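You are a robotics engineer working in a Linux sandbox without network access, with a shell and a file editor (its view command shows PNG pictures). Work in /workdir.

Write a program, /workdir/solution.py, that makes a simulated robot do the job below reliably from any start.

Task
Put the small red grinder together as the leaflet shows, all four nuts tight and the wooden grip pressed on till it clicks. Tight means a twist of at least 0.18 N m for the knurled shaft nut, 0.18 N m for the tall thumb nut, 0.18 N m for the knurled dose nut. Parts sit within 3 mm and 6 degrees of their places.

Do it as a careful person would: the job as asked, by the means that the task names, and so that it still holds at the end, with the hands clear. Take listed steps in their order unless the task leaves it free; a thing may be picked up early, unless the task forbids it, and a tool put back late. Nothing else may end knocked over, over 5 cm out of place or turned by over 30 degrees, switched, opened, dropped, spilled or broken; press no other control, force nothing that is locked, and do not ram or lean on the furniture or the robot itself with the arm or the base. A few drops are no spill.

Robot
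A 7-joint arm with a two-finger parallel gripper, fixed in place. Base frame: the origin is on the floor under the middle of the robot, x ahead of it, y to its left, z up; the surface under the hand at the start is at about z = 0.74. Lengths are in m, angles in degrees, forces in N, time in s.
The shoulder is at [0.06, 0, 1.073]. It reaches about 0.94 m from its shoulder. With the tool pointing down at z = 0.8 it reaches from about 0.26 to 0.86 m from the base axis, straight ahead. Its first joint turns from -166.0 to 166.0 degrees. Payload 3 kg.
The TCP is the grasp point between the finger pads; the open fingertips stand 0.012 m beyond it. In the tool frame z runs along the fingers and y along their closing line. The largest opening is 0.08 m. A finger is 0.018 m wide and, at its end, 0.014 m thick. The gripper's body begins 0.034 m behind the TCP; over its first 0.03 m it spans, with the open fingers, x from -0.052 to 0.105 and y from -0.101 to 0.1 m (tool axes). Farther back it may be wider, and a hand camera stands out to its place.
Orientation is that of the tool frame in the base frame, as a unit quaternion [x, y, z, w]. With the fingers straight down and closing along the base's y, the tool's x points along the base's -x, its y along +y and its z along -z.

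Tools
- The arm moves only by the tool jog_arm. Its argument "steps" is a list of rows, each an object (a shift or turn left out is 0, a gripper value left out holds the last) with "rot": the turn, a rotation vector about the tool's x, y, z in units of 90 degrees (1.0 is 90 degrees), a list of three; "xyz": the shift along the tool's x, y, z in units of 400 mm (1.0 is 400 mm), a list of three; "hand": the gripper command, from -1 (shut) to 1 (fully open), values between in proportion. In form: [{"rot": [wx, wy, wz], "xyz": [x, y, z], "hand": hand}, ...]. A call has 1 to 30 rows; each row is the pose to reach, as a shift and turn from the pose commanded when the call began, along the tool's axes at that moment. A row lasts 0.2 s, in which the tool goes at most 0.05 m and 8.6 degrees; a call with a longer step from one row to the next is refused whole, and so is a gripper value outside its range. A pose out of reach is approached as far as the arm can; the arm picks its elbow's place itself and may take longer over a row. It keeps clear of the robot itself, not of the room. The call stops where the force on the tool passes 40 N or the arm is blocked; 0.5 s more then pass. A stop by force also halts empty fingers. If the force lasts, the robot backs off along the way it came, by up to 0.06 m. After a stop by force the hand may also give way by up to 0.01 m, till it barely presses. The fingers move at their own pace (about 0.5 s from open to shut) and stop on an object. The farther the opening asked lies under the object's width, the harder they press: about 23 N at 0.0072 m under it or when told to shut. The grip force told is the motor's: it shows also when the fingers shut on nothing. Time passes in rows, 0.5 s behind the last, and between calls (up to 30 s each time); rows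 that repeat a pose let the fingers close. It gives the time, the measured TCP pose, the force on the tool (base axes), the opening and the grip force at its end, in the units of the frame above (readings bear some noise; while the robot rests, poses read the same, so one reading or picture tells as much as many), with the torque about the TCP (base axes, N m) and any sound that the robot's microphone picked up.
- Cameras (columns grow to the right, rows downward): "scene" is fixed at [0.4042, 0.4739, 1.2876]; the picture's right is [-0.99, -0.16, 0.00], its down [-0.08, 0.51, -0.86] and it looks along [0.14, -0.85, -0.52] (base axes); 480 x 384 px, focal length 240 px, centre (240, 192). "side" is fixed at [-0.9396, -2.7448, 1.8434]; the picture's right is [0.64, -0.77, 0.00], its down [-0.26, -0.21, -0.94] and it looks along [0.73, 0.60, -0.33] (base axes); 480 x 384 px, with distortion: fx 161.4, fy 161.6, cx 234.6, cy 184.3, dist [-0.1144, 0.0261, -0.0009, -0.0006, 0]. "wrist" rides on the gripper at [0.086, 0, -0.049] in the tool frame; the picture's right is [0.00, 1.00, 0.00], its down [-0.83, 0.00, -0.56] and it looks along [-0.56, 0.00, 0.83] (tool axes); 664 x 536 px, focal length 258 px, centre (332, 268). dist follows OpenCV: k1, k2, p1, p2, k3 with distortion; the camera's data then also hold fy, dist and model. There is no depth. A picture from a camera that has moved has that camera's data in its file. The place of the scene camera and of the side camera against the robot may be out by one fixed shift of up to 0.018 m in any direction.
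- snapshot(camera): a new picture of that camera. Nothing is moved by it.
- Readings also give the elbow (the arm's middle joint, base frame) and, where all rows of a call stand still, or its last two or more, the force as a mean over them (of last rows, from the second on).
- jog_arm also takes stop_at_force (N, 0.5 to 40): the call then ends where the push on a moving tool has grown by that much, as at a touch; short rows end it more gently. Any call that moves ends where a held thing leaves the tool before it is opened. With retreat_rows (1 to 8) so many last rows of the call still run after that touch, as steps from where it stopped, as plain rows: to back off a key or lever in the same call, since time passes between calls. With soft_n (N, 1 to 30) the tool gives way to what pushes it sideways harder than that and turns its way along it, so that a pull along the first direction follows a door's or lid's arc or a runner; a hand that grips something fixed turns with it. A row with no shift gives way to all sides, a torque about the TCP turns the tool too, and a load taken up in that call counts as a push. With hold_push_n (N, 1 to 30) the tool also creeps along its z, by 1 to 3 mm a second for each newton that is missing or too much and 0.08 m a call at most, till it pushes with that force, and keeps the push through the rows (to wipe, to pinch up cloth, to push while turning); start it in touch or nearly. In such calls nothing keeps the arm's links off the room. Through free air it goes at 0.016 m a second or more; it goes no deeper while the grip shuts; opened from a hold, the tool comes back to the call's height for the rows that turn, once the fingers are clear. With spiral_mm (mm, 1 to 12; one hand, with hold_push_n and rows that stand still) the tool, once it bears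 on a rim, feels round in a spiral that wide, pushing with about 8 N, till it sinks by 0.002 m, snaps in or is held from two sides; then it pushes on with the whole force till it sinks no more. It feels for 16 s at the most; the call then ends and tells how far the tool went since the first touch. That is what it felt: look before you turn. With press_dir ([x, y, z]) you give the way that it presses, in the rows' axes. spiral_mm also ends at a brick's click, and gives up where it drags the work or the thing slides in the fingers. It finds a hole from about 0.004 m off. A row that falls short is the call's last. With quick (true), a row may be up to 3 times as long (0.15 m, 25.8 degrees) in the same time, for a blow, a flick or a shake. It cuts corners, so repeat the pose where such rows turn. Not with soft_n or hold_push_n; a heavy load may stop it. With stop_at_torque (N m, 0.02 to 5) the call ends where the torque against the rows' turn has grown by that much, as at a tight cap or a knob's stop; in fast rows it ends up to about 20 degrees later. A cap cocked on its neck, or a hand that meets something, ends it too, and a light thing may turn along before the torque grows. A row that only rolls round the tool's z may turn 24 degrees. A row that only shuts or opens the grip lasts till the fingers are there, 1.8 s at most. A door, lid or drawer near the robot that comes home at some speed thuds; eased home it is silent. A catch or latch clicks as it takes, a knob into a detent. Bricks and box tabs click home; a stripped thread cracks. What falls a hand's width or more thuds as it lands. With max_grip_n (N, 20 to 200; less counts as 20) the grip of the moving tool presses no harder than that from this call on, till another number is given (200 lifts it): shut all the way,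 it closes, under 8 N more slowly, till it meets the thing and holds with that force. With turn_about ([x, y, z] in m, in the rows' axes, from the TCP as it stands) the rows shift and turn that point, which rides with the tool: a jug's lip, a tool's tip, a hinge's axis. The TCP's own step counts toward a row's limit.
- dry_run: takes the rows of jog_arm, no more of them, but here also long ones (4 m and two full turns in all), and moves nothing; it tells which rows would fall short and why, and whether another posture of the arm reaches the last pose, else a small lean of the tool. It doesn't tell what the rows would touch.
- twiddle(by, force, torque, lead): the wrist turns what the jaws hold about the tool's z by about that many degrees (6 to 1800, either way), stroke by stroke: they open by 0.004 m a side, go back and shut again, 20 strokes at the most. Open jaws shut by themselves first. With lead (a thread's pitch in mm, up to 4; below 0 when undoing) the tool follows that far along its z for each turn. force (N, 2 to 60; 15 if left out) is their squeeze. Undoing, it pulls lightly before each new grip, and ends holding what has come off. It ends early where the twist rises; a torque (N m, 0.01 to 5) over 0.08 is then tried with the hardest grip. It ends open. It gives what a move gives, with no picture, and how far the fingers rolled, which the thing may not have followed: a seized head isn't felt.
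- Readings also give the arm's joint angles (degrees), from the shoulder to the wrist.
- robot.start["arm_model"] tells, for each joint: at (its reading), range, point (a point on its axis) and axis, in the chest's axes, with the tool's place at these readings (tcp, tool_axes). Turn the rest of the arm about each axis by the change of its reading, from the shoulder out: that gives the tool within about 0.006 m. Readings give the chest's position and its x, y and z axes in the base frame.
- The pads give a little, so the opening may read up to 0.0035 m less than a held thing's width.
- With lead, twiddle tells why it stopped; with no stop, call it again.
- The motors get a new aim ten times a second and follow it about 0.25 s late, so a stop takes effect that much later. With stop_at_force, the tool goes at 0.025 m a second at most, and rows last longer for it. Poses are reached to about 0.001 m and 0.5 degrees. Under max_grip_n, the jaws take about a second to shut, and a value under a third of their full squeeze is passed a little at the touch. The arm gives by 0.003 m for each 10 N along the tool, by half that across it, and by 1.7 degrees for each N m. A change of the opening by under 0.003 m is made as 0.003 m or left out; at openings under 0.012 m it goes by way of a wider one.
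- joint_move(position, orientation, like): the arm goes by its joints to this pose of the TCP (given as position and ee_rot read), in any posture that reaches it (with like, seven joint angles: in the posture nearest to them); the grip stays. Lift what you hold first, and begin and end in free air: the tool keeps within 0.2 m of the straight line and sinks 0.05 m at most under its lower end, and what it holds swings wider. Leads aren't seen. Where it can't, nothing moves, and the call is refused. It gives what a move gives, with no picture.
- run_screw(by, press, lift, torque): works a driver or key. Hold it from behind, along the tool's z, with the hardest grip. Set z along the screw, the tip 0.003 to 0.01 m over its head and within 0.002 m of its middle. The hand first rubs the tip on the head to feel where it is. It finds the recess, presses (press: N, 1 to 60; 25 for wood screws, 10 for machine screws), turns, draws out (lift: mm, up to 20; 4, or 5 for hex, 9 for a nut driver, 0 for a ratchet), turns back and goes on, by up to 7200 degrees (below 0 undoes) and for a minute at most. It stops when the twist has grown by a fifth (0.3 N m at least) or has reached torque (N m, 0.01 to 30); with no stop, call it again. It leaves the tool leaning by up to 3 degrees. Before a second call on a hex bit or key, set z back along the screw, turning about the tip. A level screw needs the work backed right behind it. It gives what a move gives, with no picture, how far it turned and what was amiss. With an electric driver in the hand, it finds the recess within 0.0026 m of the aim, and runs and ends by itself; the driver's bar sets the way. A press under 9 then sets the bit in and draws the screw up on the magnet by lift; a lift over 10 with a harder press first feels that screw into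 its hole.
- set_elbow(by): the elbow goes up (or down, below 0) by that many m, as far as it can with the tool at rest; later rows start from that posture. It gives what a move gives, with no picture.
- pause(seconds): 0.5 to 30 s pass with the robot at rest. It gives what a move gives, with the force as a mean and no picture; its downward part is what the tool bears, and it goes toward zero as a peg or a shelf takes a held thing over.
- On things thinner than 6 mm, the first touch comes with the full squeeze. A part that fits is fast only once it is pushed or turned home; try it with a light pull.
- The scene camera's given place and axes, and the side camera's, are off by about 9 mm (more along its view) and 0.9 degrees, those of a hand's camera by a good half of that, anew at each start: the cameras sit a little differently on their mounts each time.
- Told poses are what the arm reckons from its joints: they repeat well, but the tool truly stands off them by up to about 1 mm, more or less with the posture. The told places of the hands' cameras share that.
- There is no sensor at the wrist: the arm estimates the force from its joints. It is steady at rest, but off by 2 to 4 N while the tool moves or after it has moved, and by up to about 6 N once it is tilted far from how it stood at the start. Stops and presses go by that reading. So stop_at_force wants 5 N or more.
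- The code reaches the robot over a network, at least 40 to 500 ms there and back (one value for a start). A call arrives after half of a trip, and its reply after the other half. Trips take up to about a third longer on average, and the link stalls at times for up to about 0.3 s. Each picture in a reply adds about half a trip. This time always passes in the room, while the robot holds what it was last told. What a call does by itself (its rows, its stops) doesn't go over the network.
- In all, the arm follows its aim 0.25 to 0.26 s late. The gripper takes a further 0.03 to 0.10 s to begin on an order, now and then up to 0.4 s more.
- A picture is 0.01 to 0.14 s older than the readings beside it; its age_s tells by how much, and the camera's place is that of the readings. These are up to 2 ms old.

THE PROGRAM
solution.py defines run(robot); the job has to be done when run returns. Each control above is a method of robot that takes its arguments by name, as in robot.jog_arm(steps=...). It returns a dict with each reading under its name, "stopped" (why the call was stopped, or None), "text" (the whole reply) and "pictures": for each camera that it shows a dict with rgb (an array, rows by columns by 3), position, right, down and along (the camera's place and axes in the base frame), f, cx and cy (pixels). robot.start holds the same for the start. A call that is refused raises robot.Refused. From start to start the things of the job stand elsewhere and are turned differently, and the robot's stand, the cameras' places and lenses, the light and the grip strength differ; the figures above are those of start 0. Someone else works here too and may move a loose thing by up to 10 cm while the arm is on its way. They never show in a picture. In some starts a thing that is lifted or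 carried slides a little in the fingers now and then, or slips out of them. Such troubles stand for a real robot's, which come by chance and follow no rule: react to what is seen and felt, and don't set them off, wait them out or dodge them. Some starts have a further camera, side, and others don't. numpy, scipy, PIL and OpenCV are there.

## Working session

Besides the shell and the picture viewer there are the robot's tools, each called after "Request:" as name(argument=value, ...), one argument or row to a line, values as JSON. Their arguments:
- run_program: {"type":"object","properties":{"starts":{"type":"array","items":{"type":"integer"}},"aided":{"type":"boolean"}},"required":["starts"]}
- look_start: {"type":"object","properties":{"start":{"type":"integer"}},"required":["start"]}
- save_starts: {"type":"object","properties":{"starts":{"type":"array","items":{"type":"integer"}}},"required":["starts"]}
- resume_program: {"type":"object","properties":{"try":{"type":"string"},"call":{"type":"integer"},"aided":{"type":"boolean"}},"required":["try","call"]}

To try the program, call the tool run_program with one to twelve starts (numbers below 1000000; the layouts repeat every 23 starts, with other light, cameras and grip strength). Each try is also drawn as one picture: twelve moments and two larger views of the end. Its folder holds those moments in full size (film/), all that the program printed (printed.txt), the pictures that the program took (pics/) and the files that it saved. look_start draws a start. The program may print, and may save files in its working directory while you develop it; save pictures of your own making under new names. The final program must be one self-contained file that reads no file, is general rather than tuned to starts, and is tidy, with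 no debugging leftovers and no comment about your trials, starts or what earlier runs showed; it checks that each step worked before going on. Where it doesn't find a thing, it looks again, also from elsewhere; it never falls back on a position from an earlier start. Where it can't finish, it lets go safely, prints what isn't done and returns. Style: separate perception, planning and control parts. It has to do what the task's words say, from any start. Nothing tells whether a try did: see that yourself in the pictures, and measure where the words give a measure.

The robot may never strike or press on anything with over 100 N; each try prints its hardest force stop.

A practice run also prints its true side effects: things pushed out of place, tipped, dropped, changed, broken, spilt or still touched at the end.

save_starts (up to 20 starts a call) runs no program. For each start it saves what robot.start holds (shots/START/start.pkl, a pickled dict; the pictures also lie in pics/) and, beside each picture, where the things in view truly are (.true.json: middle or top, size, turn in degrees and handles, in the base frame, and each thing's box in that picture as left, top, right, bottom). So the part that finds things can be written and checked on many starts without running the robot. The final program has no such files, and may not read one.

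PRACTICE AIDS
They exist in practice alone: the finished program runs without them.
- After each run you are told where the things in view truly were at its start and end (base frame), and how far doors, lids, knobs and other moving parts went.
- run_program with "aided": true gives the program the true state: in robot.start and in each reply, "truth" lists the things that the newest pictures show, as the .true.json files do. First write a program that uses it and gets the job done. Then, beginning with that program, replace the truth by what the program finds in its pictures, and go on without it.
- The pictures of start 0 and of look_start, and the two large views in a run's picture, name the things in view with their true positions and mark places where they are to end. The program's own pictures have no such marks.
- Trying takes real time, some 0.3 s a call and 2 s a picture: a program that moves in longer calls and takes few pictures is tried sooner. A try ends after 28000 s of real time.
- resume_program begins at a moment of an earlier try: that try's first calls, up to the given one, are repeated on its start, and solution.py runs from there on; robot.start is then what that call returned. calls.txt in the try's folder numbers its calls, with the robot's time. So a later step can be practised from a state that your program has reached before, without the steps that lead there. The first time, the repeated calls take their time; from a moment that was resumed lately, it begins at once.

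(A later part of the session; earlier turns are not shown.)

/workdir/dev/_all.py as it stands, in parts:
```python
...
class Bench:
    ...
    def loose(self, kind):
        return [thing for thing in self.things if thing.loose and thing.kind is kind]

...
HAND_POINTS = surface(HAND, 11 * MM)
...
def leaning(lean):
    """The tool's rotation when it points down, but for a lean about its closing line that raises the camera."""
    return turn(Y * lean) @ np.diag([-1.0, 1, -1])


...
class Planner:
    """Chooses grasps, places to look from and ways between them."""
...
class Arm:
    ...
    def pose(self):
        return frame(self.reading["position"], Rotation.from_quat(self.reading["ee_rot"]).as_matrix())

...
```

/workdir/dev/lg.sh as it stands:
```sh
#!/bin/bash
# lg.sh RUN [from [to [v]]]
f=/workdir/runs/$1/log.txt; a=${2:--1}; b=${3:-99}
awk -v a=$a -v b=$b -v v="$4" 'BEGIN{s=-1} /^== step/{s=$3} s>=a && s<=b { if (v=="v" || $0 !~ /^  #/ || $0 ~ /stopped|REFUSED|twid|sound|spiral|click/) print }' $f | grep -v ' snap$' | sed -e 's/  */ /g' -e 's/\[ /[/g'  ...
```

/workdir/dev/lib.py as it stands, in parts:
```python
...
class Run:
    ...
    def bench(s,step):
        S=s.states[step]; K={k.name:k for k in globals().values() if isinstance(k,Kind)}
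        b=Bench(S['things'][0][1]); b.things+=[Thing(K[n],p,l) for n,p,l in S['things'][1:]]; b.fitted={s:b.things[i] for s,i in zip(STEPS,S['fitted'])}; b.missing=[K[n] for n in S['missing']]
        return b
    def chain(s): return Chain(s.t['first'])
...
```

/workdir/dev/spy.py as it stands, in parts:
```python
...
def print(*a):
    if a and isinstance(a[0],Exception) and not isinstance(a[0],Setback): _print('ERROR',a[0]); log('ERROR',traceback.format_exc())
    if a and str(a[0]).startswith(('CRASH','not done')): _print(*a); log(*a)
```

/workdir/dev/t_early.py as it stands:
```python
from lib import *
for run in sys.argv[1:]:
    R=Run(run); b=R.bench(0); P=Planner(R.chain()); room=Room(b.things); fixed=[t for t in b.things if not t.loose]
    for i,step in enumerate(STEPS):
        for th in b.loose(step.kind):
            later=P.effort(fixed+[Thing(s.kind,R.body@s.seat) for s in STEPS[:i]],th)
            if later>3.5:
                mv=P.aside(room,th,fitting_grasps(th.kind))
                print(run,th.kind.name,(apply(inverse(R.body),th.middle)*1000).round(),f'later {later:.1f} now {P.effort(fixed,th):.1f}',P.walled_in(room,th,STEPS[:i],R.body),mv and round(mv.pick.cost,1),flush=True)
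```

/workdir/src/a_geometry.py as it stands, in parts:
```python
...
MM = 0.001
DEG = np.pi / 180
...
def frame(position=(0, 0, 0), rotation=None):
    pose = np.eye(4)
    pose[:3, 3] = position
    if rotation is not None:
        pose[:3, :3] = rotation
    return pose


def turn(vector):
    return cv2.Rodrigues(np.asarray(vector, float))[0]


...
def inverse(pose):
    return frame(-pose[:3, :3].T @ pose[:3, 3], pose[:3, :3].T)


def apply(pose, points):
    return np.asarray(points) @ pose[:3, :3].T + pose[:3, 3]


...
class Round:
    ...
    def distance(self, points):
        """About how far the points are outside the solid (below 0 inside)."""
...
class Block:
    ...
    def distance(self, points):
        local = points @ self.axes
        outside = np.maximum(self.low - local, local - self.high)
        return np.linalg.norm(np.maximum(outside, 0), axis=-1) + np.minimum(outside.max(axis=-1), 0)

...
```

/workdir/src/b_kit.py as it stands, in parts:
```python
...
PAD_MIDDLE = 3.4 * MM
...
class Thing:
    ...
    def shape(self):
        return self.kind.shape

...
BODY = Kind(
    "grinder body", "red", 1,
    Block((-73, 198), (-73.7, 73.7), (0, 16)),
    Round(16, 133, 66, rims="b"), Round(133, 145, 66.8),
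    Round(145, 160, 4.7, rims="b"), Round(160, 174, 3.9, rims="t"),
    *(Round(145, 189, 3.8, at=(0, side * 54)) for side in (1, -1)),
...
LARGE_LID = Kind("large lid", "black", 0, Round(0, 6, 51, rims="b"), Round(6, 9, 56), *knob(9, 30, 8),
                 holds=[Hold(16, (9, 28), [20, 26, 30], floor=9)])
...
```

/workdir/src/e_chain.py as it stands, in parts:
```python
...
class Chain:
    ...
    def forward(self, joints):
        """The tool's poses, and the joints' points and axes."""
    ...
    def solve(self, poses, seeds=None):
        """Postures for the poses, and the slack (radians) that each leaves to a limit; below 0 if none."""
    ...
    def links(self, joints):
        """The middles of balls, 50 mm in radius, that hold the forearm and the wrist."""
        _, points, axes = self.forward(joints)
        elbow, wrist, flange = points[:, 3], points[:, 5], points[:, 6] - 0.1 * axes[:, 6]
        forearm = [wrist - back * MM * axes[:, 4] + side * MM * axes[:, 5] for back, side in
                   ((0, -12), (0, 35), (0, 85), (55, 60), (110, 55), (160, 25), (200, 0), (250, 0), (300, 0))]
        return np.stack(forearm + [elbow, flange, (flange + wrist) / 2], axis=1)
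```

Request:
run_program(
  starts=[12,13,14,15,16,17,18,19,20,21,22],
  aided=false,
)

```text
start 12: the program ran to its end; ended at 2024 s after 807 calls; force stops 0; side effects: none; picture: runs/025_start12/film.png
truly, at the start (base frame, m): burr carrier middle [0.393, 0.095, 0.747], turned -27.0 degrees; burr ring middle [0.751, 0.346, 0.744], turned -21.0 degrees; coil spring middle [0.353, 0.294, 0.751], turned 99.0 degrees; coil spring middle [0.576, 0.259, 0.751], turned -179.0 degrees; burr housing middle [0.605, 0.38, 0.765], turned -90.0 degrees; amber hopper middle [0.724, 0.202, 0.789], turned 57.0 degrees; finger guard middle [0.748, 0.479, 0.778], turned -17.0 degrees; large hopper lid middle [0.671, -0.13, 0.755], turned -102.0 degrees; doser star middle [0.549, -0.13, 0.75], turned -83.0 degrees; dose plate middle [0.673, -0.363, 0.747], turned 54.0 degrees; doser sweeper middle [0.564, -0.478, 0.746], turned 147.0 degrees; doser glass middle [0.696, -0.258, 0.779], turned -87.0 degrees; small doser lid middle [0.495, -0.304, 0.755], turned 119.0 degrees; grounds tray middle [0.43, -0.16, 0.748], turned -90.0 degrees; knurled shaft nut middle [0.534, 0.168, 0.747], turned 157.0 degrees; tall thumb nut middle [0.534, 0.484, 0.753], turned -70.0 degrees
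truly, at the end (base frame, m): coil spring middle [0.626, -0.035, 0.896], turned 122.0 degrees; burr housing middle [0.625, 0.019, 0.912], turned -90.0 degrees; amber hopper middle [0.626, 0.02, 0.973], turned 36.0 degrees; large hopper lid middle [0.626, 0.02, 1.031], turned 17.0 degrees; dose plate middle [0.513, 0.02, 0.867], turned -77.0 degrees; doser glass middle [0.511, 0.02, 0.879], turned -91.0 degrees; small doser lid middle [0.513, 0.02, 0.927], turned 129.0 degrees; grounds tray middle [0.488, 0.019, 0.764], turned -90.0 degrees; tall thumb nut middle [0.625, -0.034, 0.932], turned -43.0 degrees; wooden lever grip middle [0.513, -0.07, 0.849], turned -100.0 degrees

start 13: the program ran to its end; ended at 2253 s after 891 calls; force stops 0; side effects: none; picture: runs/025_start13/film.png
truly, at the start (base frame, m): burr carrier middle [0.169, 0.802, 0.747], turned -37.0 degrees; burr ring middle [0.066, 0.52, 0.744], turned 141.0 degrees; coil spring middle [0.19, 0.453, 0.751], turned -140.0 degrees; coil spring middle [0.101, 0.493, 0.747], turned 56.0 degrees; burr housing middle [0.04, 0.687, 0.765], turned 133.0 degrees; amber hopper middle [0.407, 0.588, 0.789], turned -175.0 degrees; finger guard middle [0.259, 0.735, 0.778], turned -107.0 degrees; large hopper lid middle [0.485, 0.384, 0.755], turned 56.0 degrees; doser star middle [0.619, 0.324, 0.75], turned -47.0 degrees; dose plate middle [0.531, 0.207, 0.747], turned -60.0 degrees; doser sweeper middle [0.414, 0.097, 0.746], turned 86.0 degrees; doser glass middle [0.684, 0.227, 0.779], turned 48.0 degrees; small doser lid middle [0.528, 0.059, 0.755], turned 31.0 degrees; grounds tray middle [0.311, 0.211, 0.748], turned -49.0 degrees; knurled shaft nut middle [-0.083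, 0.696, 0.747], turned 127.0 degrees; tall thumb nut middle [0.242, 0.546, 0.753], turned 56.0 degrees
truly, at the end (base frame, m): coil spring middle [0.395, 0.417, 0.896], turned -40.0 degrees; burr housing middle [0.358, 0.457, 0.912], turned -45.0 degrees; amber hopper middle [0.357, 0.456, 0.973], turned -109.0 degrees; large hopper lid middle [0.357, 0.457, 1.031], turned 161.0 degrees; doser glass middle [0.276, 0.376, 0.879], turned -46.0 degrees; small doser lid middle [0.278, 0.377, 0.927], turned 56.0 degrees; grounds tray middle [0.261, 0.359, 0.764], turned -45.0 degrees; tall thumb nut middle [0.319, 0.494, 0.932], turned 76.0 degrees; tall thumb nut middle [0.395, 0.418, 0.932], turned -13.0 degrees; wooden lever grip middle [0.341, 0.313, 0.849], turned -57.0 degrees

start 14: the program ran to its end; ended at 2463 s after 839 calls; force stops 0; side effects: none; picture: runs/025_start14/film.png
truly, at the start (base frame, m): burr carrier middle [0.412, 0.499, 0.747], turned 99.0 degrees; burr ring middle [0.295, 0.562, 0.744], turned 47.0 degrees; burr housing middle [0.301, 0.707, 0.765], turned -42.0 degrees; amber hopper middle [0.535, 0.615, 0.789], turned -55.0 degrees; finger guard middle [0.459, 0.759, 0.778], turned -65.0 degrees; large hopper lid middle [0.685, 0.545, 0.755], turned 59.0 degrees; doser star middle [0.867, 0.082, 0.75], turned -135.0 degrees; dose plate middle [0.75, 0.201, 0.747], turned -30.0 degrees; doser sweeper middle [0.849, 0.191, 0.746], turned 46.0 degrees; doser glass middle [0.669, 0.055, 0.779], turned -48.0 degrees; small doser lid middle [0.706, 0.307, 0.755], turned -34.0 degrees; grounds tray middle [0.57, 0.248, 0.748], turned -46.0 degrees; knurled dose nut middle [0.657, 0.211, 0.749],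 turned 130.0 degrees; wooden lever grip middle [0.257, 0.404, 0.751], turned -12.0 degrees
truly, at the end (base frame, m): coil spring middle [0.608, 0.418, 0.896], turned -107.0 degrees; coil spring middle [0.531, 0.495, 0.896], turned 126.0 degrees; burr housing middle [0.57, 0.456, 0.912], turned -45.0 degrees; amber hopper middle [0.57, 0.457, 0.973], turned -60.0 degrees; finger guard middle [0.57, 0.456, 0.975], turned -50.0 degrees; large hopper lid middle [0.685, 0.545, 0.755], turned 59.0 degrees; dose plate middle [0.49, 0.377, 0.867], turned 66.0 degrees; doser glass middle [0.489, 0.375, 0.879], turned -46.0 degrees; small doser lid middle [0.491, 0.377, 0.927], turned -29.0 degrees; grounds tray middle [0.57, 0.248, 0.748], turned -46.0 degrees; tall thumb nut middle [0.607, 0.418, 0.932], turned -30.0 degrees; tall thumb nut middle [0.531, 0.494, 0.932], turned -10.0 degrees; wooden lever grip middle [0.554, 0.313, 0.849], turned -32.0 degrees; leaflet middle [0.715, 0.772, 0.873], turned 135.0 degrees; leaflet middle [0.99, 0.402, 0.873], turned -47.0 degrees
not done large lid

start 15: the program ran to its end; ended at 2699 s after 1057 calls; force stops 0; side effects: none; picture: runs/025_start15/film.png
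truly, at the start (base frame, m): burr carrier middle [0.303, 0.747, 0.747], turned -18.0 degrees; burr ring middle [0.228, 0.251, 0.744], turned 117.0 degrees; burr housing middle [0.154, 0.66, 0.765], turned -55.0 degrees; amber hopper middle [0.305, 0.578, 0.789], turned 60.0 degrees; finger guard middle [0.017, 0.756, 0.778], turned 170.0 degrees; large hopper lid middle [0.532, 0.361, 0.755], turned -47.0 degrees; doser star middle [0.494, 0.538, 0.75], turned -105.0 degrees; dose plate middle [0.426, 0.274, 0.747], turned -116.0 degrees; doser sweeper middle [0.417, 0.103, 0.746], turned 48.0 degrees; doser glass middle [0.616, 0.213, 0.779], turned -24.0 degrees; small doser lid middle [0.577, 0.075, 0.755], turned -131.0 degrees; grounds tray middle [0.334, 0.186, 0.748], turned -43.0 degrees; knurled shaft nut middle [0.103, 0.817, 0.747], turned -179.0 degrees; tall thumb nut middle [0.034, 0.575, 0.753], turned -161.0 degrees; tall thumb nut middle [0.201, 0.524, 0.753], turned -34.0 degrees; knurled dose nut middle [0.509, 0.195, 0.749], turned -122.0 degrees
truly, at the end (base frame, m): coil spring middle [0.32, 0.494, 0.896], turned -47.0 degrees; coil spring middle [0.396, 0.418, 0.896], turned -177.0 degrees; burr housing middle [0.358, 0.456, 0.912], turned -45.0 degrees; amber hopper middle [0.358, 0.457, 0.973], turned 77.0 degrees; finger guard middle [0.358, 0.457, 0.975], turned 136.0 degrees; large hopper lid middle [0.359, 0.457, 1.031], turned -72.0 degrees; doser glass middle [0.277, 0.375, 0.879], turned -45.0 degrees; small doser lid middle [0.278, 0.378, 0.927], turned -116.0 degrees; grounds tray middle [0.261, 0.359, 0.764], turned 135.0 degrees; tall thumb nut middle [0.395, 0.418, 0.932], turned -19.0 degrees; tall thumb nut middle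 [0.319, 0.494, 0.932], turned 65.0 degrees; wooden lever grip middle [0.342, 0.313, 0.849], turned -14.0 degrees

start 16: the program ran to its end; ended at 2311 s after 832 calls; force stops 0; side effects: none; picture: runs/025_start16/film.png
truly, at the start (base frame, m): burr carrier middle [0.785, -0.043, 0.747], turned 180.0 degrees; burr ring middle [0.529, 0.246, 0.744], turned 156.0 degrees; coil spring middle [0.478, 0.159, 0.751], turned -46.0 degrees; burr housing middle [0.636, 0.386, 0.765], turned -89.0 degrees; amber hopper middle [0.398, 0.01, 0.789], turned -100.0 degrees; finger guard middle [0.74, 0.455, 0.778], turned -148.0 degrees; large hopper lid middle [0.67, -0.167, 0.755], turned -86.0 degrees; doser star middle [0.539, -0.138, 0.75], turned -87.0 degrees; dose plate middle [0.461, -0.273, 0.747], turned -108.0 degrees; doser sweeper middle [0.514, -0.394, 0.746], turned 37.0 degrees; doser glass middle [0.673, -0.304, 0.779], turned -163.0 degrees; small doser lid middle [0.401, -0.417, 0.755], turned 154.0 degrees; grounds tray middle [0.42, -0.156, 0.748], turned 102.0 degrees; knurled shaft nut middle [0.502, 0.545, 0.747], turned -91.0 degrees; tall thumb nut middle [0.443, 0.483, 0.753], turned -68.0 degrees; tall thumb nut middle [0.471, 0.345, 0.753], turned 68.0 degrees
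truly, at the end (base frame, m): coil spring middle [0.625, 0.075, 0.896], turned -36.0 degrees; coil spring middle [0.625, -0.034, 0.896], turned 82.0 degrees; burr housing middle [0.626, 0.02, 0.912], turned -90.0 degrees; amber hopper middle [0.625, 0.02, 0.973], turned -51.0 degrees; large hopper lid middle [0.625, 0.02, 1.031], turned 4.0 degrees; dose plate middle [0.513, 0.02, 0.867], turned 43.0 degrees; doser glass middle [0.512, 0.02, 0.879], turned -90.0 degrees; small doser lid middle [0.514, 0.02, 0.927], turned -176.0 degrees; grounds tray middle [0.489, 0.019, 0.764], turned 90.0 degrees; tall thumb nut middle [0.625, -0.034, 0.932], turned -51.0 degrees; tall thumb nut middle [0.625, 0.074, 0.932], turned 69.0 degrees; wooden lever grip middle [0.513, -0.07, 0.849], turned -78.0 degrees

start 17: the program ran to its end; ended at 2612 s after 954 calls; force stops 0; side effects: none; picture: runs/025_start17/film.png
truly, at the start (base frame, m): burr carrier middle [0.655, 0.364, 0.747], turned -79.0 degrees; burr ring middle [0.19, 0.481, 0.744], turned -108.0 degrees; burr housing middle [0.299, 0.613, 0.765], turned 169.0 degrees; amber hopper middle [0.519, 0.468, 0.789], turned -124.0 degrees; finger guard middle [0.266, 0.387, 0.778], turned 145.0 degrees; large hopper lid middle [0.754, 0.138, 0.755], turned -30.0 degrees; doser star middle [0.746, 0.307, 0.75], turned -126.0 degrees; dose plate middle [0.686, 0.013, 0.747], turned -134.0 degrees; doser sweeper middle [0.814, -0.053, 0.746], turned -49.0 degrees; doser glass middle [0.866, 0.057, 0.779], turned -61.0 degrees; small doser lid middle [0.718, -0.179, 0.755], turned 35.0 degrees; grounds tray middle [0.567, 0.056, 0.748], turned 134.0 degrees; knurled shaft nut middle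 [0.3, 0.318, 0.747], turned -57.0 degrees; tall thumb nut middle [0.349, 0.175, 0.753], turned 123.0 degrees; tall thumb nut middle [0.458, 0.312, 0.753], turned 45.0 degrees; knurled dose nut middle [0.602, -0.07, 0.749], turned -98.0 degrees
truly, at the end (base frame, m): burr housing middle [0.57, 0.244, 0.912], turned -45.0 degrees; amber hopper middle [0.57, 0.244, 0.973], turned -150.0 degrees; large hopper lid middle [0.571, 0.245, 1.031], turned -94.0 degrees; doser star middle [0.49, 0.165, 0.85], turned 74.0 degrees; doser glass middle [0.489, 0.164, 0.879], turned -43.0 degrees; small doser lid middle [0.491, 0.165, 0.927], turned 59.0 degrees; grounds tray middle [0.472, 0.148, 0.764], turned 135.0 degrees; tall thumb nut middle [0.607, 0.206, 0.932], turned -92.0 degrees; tall thumb nut middle [0.531, 0.282, 0.932], turned 78.0 degrees; wooden lever grip middle [0.554, 0.101, 0.849], turned -55.0 degrees

start 18: the program ran to its end; ended at 2267 s after 899 calls; force stops 0; side effects: none; picture: runs/025_start18/film.png
truly, at the start (base frame, m): burr carrier middle [0.466, 0.563, 0.747], turned -86.0 degrees; burr ring middle [0.151, 0.449, 0.744], turned 120.0 degrees; coil spring middle [0.114, 0.404, 0.751], turned 140.0 degrees; burr housing middle [0.016, 0.763, 0.765], turned -99.0 degrees; amber hopper middle [0.198, 0.572, 0.79], turned -172.0 degrees; finger guard middle [0.238, 0.738, 0.778], turned 147.0 degrees; large hopper lid middle [0.439, 0.276, 0.755], turned -35.0 degrees; doser star middle [0.447, 0.09, 0.75], turned 30.0 degrees; dose plate middle [0.522, 0.177, 0.747], turned 156.0 degrees; doser sweeper middle [0.626, 0.078, 0.746], turned -134.0 degrees; doser glass middle [0.653, 0.203, 0.779],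 turned -35.0 degrees; small doser lid middle [0.539, -0.015, 0.755], turned 84.0 degrees; grounds tray middle [0.332, 0.182, 0.748], turned -45.0 degrees; knurled shaft nut middle [0.037, 0.592, 0.747], turned 173.0 degrees; tall thumb nut middle [0.103, 0.359, 0.753], turned 146.0 degrees; tall thumb nut middle [0.316, 0.255, 0.751], turned -25.0 degrees
truly, at the end (base frame, m): coil spring middle [0.395, 0.418, 0.896], turned -94.0 degrees; burr housing middle [0.357, 0.456, 0.912], turned -45.0 degrees; amber hopper middle [0.358, 0.457, 0.973], turned 162.0 degrees; large hopper lid middle [0.358, 0.457, 1.031], turned -90.0 degrees; doser glass middle [0.277, 0.376, 0.879], turned -44.0 degrees; small doser lid middle [0.278, 0.378, 0.927], turned 109.0 degrees; grounds tray middle [0.261, 0.359, 0.764], turned 135.0 degrees; tall thumb nut middle [0.395, 0.418, 0.932], turned 21.0 degrees; tall thumb nut middle [0.319, 0.494, 0.932], turned -148.0 degrees; wooden lever grip middle [0.341, 0.313, 0.849], turned -34.0 degrees

start 19: the program ran to its end; ended at 2302 s after 899 calls; force stops 0; side effects: none; picture: runs/025_start19/film.png
truly, at the start (base frame, m): burr carrier middle [0.468, -0.237, 0.747], turned 14.0 degrees; burr ring middle [0.712, -0.385, 0.744], turned 134.0 degrees; coil spring middle [0.682, -0.25, 0.751], turned 139.0 degrees; coil spring middle [0.519, -0.3, 0.751], turned -162.0 degrees; burr housing middle [0.665, 0.07, 0.765], turned 20.0 degrees; amber hopper middle [0.615, -0.457, 0.789], turned -78.0 degrees; finger guard middle [0.792, -0.326, 0.778], turned 142.0 degrees; large hopper lid middle [0.335, -0.609, 0.755], turned -138.0 degrees; doser star middle [0.264, -0.51, 0.75], turned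 -59.0 degrees; dose plate middle [0.314, -0.244, 0.747], turned -115.0 degrees; doser sweeper middle [0.017, -0.597, 0.746], turned 121.0 degrees; doser glass middle [0.202, -0.735, 0.779], turned -170.0 degrees; small doser lid middle [0.109, -0.551, 0.755], turned 57.0 degrees; grounds tray middle [0.179, -0.413, 0.748], turned -130.0 degrees; knurled shaft nut middle [0.667, -0.07, 0.747], turned 74.0 degrees; tall thumb nut middle [0.77, -0.133, 0.753], turned 27.0 degrees
truly, at the end (base frame, m): burr carrier middle [0.456, -0.429, 0.892], turned -16.0 degrees; coil spring middle [0.418, -0.466, 0.896], turned 123.0 degrees; coil spring middle [0.495, -0.389, 0.896], turned -175.0 degrees; burr housing middle [0.457, -0.427, 0.912], turned -135.0 degrees; amber hopper middle [0.456, -0.428, 0.973], turned -42.0 degrees; finger guard middle [0.456, -0.428, 0.975], turned 146.0 degrees; large hopper lid middle [0.456, -0.428, 1.031], turned -163.0 degrees; doser star middle [0.377, -0.349, 0.85], turned 106.0 degrees; dose plate middle [0.377, -0.349, 0.867], turned 28.0 degrees; doser sweeper middle [0.377, -0.348, 0.88], turned -134.0 degrees; doser glass middle [0.376, -0.347, 0.879], turned -135.0 degrees; small doser lid middle [0.377, -0.349, 0.927], turned 91.0 degrees; grounds tray middle [0.36, -0.331, 0.764], turned -135.0 degrees; tall thumb nut middle [0.418, -0.466, 0.932], turned -89.0 degrees; tall thumb nut middle [0.494, -0.39, 0.932], turned -111.0 degrees; knurled dose nut middle [0.377, -0.349, 0.895], turned -172.0 degrees

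start 20: the program ran to its end; ended at 2273 s after 802 calls; force stops 0; side effects: none; picture: runs/025_start20/film.png
truly, at the start (base frame, m): burr carrier middle [0.646, 0.396, 0.747], turned -127.0 degrees; burr ring middle [0.54, 0.014, 0.744], turned 31.0 degrees; coil spring middle [0.513, 0.25, 0.751], turned -27.0 degrees; coil spring middle [0.584, 0.074, 0.751], turned 82.0 degrees; burr housing middle [0.697, 0.264, 0.765], turned 165.0 degrees; amber hopper middle [0.893, 0.103, 0.789], turned 15.0 degrees; finger guard middle [0.744, 0.444, 0.778], turned 47.0 degrees; large hopper lid middle [0.849, -0.23, 0.755], turned 5.0 degrees; doser star middle [0.7, -0.178, 0.75], turned -85.0 degrees; dose plate middle [0.729, -0.273, 0.747], turned -92.0 degrees; doser sweeper middle [0.587, -0.134, 0.746], turned -177.0 degrees; doser glass middle [0.749, -0.477, 0.779], turned 108.0 degrees; small doser lid middle [0.623, -0.454, 0.755], turned -154.0 degrees; grounds tray middle [0.58, -0.21, 0.748], turned -90.0 degrees; knurled shaft nut middle [0.627, 0.108, 0.747], turned 92.0 degrees; tall thumb nut middle [0.726, 0.17, 0.753], turned -68.0 degrees
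truly, at the end (base frame, m): coil spring middle [0.775, -0.084, 0.896], turned -18.0 degrees; coil spring middle [0.775, 0.024, 0.896], turned 53.0 degrees; burr housing middle [0.775, -0.03, 0.912], turned -90.0 degrees; amber hopper middle [0.776, -0.03, 0.973], turned 16.0 degrees; large hopper lid middle [0.776, -0.03, 1.031], turned -16.0 degrees; dose plate middle [0.664, -0.03, 0.867], turned -8.0 degrees; doser glass middle [0.661, -0.031, 0.879], turned -90.0 degrees; small doser lid middle [0.663, -0.031, 0.927], turned -124.0 degrees; grounds tray middle [0.638, -0.029, 0.764], turned -90.0 degrees; tall thumb nut middle [0.775, -0.084, 0.932], turned -86.0 degrees; tall thumb nut middle [0.775, 0.024, 0.932], turned 64.0 degrees; wooden lever grip middle [0.663, -0.12, 0.849], turned -79.0 degrees

start 21: the program ran to its end; ended at 2057 s after 846 calls; force stops 0; side effects: none; picture: runs/025_start21/film.png
truly, at the start (base frame, m): burr carrier middle [0.444, 0.662, 0.747], turned 14.0 degrees; burr ring middle [0.099, 0.723, 0.744], turned -120.0 degrees; coil spring middle [0.266, 0.485, 0.751], turned 127.0 degrees; burr housing middle [0.22, 0.591, 0.765], turned -73.0 degrees; amber hopper middle [0.416, 0.483, 0.79], turned -171.0 degrees; finger guard middle [0.33, 0.69, 0.778], turned 99.0 degrees; large hopper lid middle [0.7, 0.261, 0.755], turned -51.0 degrees; doser star middle [0.632, 0.488, 0.75], turned 152.0 degrees; dose plate middle [0.634, 0.14, 0.747], turned 162.0 degrees; doser sweeper middle [0.731, -0.01, 0.746], turned -28.0 degrees; doser glass middle [0.86, 0.131, 0.779], turned -106.0 degrees; small doser lid middle [0.644, -0.052, 0.755], turned -53.0 degrees; grounds tray middle [0.467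, 0.136, 0.748], turned -152.0 degrees; knurled shaft nut middle [0.187, 0.776, 0.747], turned 101.0 degrees; tall thumb nut middle [0.328, 0.167, 0.752], turned 51.0 degrees; tall thumb nut middle [0.293, 0.353, 0.753], turned 42.0 degrees
truly, at the end (base frame, m): burr housing middle [0.499, 0.386, 0.912], turned -45.0 degrees; amber hopper middle [0.499, 0.386, 0.973], turned -176.0 degrees; large hopper lid middle [0.499, 0.385, 1.031], turned 19.0 degrees; doser star middle [0.42, 0.306, 0.85], turned -46.0 degrees; dose plate middle [0.42, 0.306, 0.867], turned -60.0 degrees; doser glass middle [0.417, 0.304, 0.879], turned -46.0 degrees; small doser lid middle [0.419, 0.306, 0.927], turned -7.0 degrees; grounds tray middle [0.401, 0.29, 0.764], turned 135.0 degrees; tall thumb nut middle [0.46, 0.424, 0.932], turned 71.0 degrees; tall thumb nut middle [0.537, 0.347, 0.932], turned -39.0 degrees; wooden lever grip middle [0.483, 0.243, 0.849], turned -13.0 degrees

start 22: the program ran to its end; ended at 2405 s after 895 calls; force stops 0; side effects: none; picture: runs/025_start22/film.png
truly, at the start (base frame, m): burr carrier middle [0.628, 0.425, 0.747], turned -77.0 degrees; burr ring middle [0.392, 0.275, 0.744], turned -154.0 degrees; burr housing middle [0.255, 0.559, 0.765], turned 137.0 degrees; amber hopper middle [0.449, 0.407, 0.792], turned -45.0 degrees; finger guard middle [0.543, 0.488, 0.778], turned -129.0 degrees; large hopper lid middle [0.761, 0.132, 0.755], turned -56.0 degrees; doser star middle [0.642, 0.07, 0.75], turned -34.0 degrees; dose plate middle [0.743, -0.02, 0.747], turned -148.0 degrees; doser sweeper middle [0.881, -0.21, 0.746], turned -43.0 degrees; doser glass middle [0.884, 0.041, 0.779], turned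 158.0 degrees; small doser lid middle [0.691, -0.155, 0.755], turned -119.0 degrees; grounds tray middle [0.579, -0.054, 0.748], turned -49.0 degrees; knurled shaft nut middle [0.437, 0.588, 0.747], turned 54.0 degrees; tall thumb nut middle [0.362, 0.339, 0.753], turned 62.0 degrees; tall thumb nut middle [0.408, 0.027, 0.753], turned 4.0 degrees; knurled dose nut middle [0.734, -0.274, 0.749], turned 137.0 degrees
truly, at the end (base frame, m): burr housing middle [0.57, 0.244, 0.912], turned -45.0 degrees; amber hopper middle [0.57, 0.244, 0.973], turned -68.0 degrees; finger guard middle [0.569, 0.244, 0.975], turned -142.0 degrees; large hopper lid middle [0.57, 0.244, 1.031], turned -101.0 degrees; doser star middle [0.49, 0.165, 0.85], turned -105.0 degrees; dose plate middle [0.49, 0.165, 0.867], turned 53.0 degrees; doser glass middle [0.489, 0.164, 0.879], turned -45.0 degrees; small doser lid middle [0.491, 0.165, 0.927], turned -94.0 degrees; grounds tray middle [0.472, 0.148, 0.764], turned -45.0 degrees; tall thumb nut middle [0.607, 0.206, 0.932], turned 3.0 degrees; tall thumb nut middle [0.531, 0.282, 0.932], turned -34.0 degrees; wooden lever grip middle [0.554, 0.101, 0.849], turned -14.0 degrees
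```

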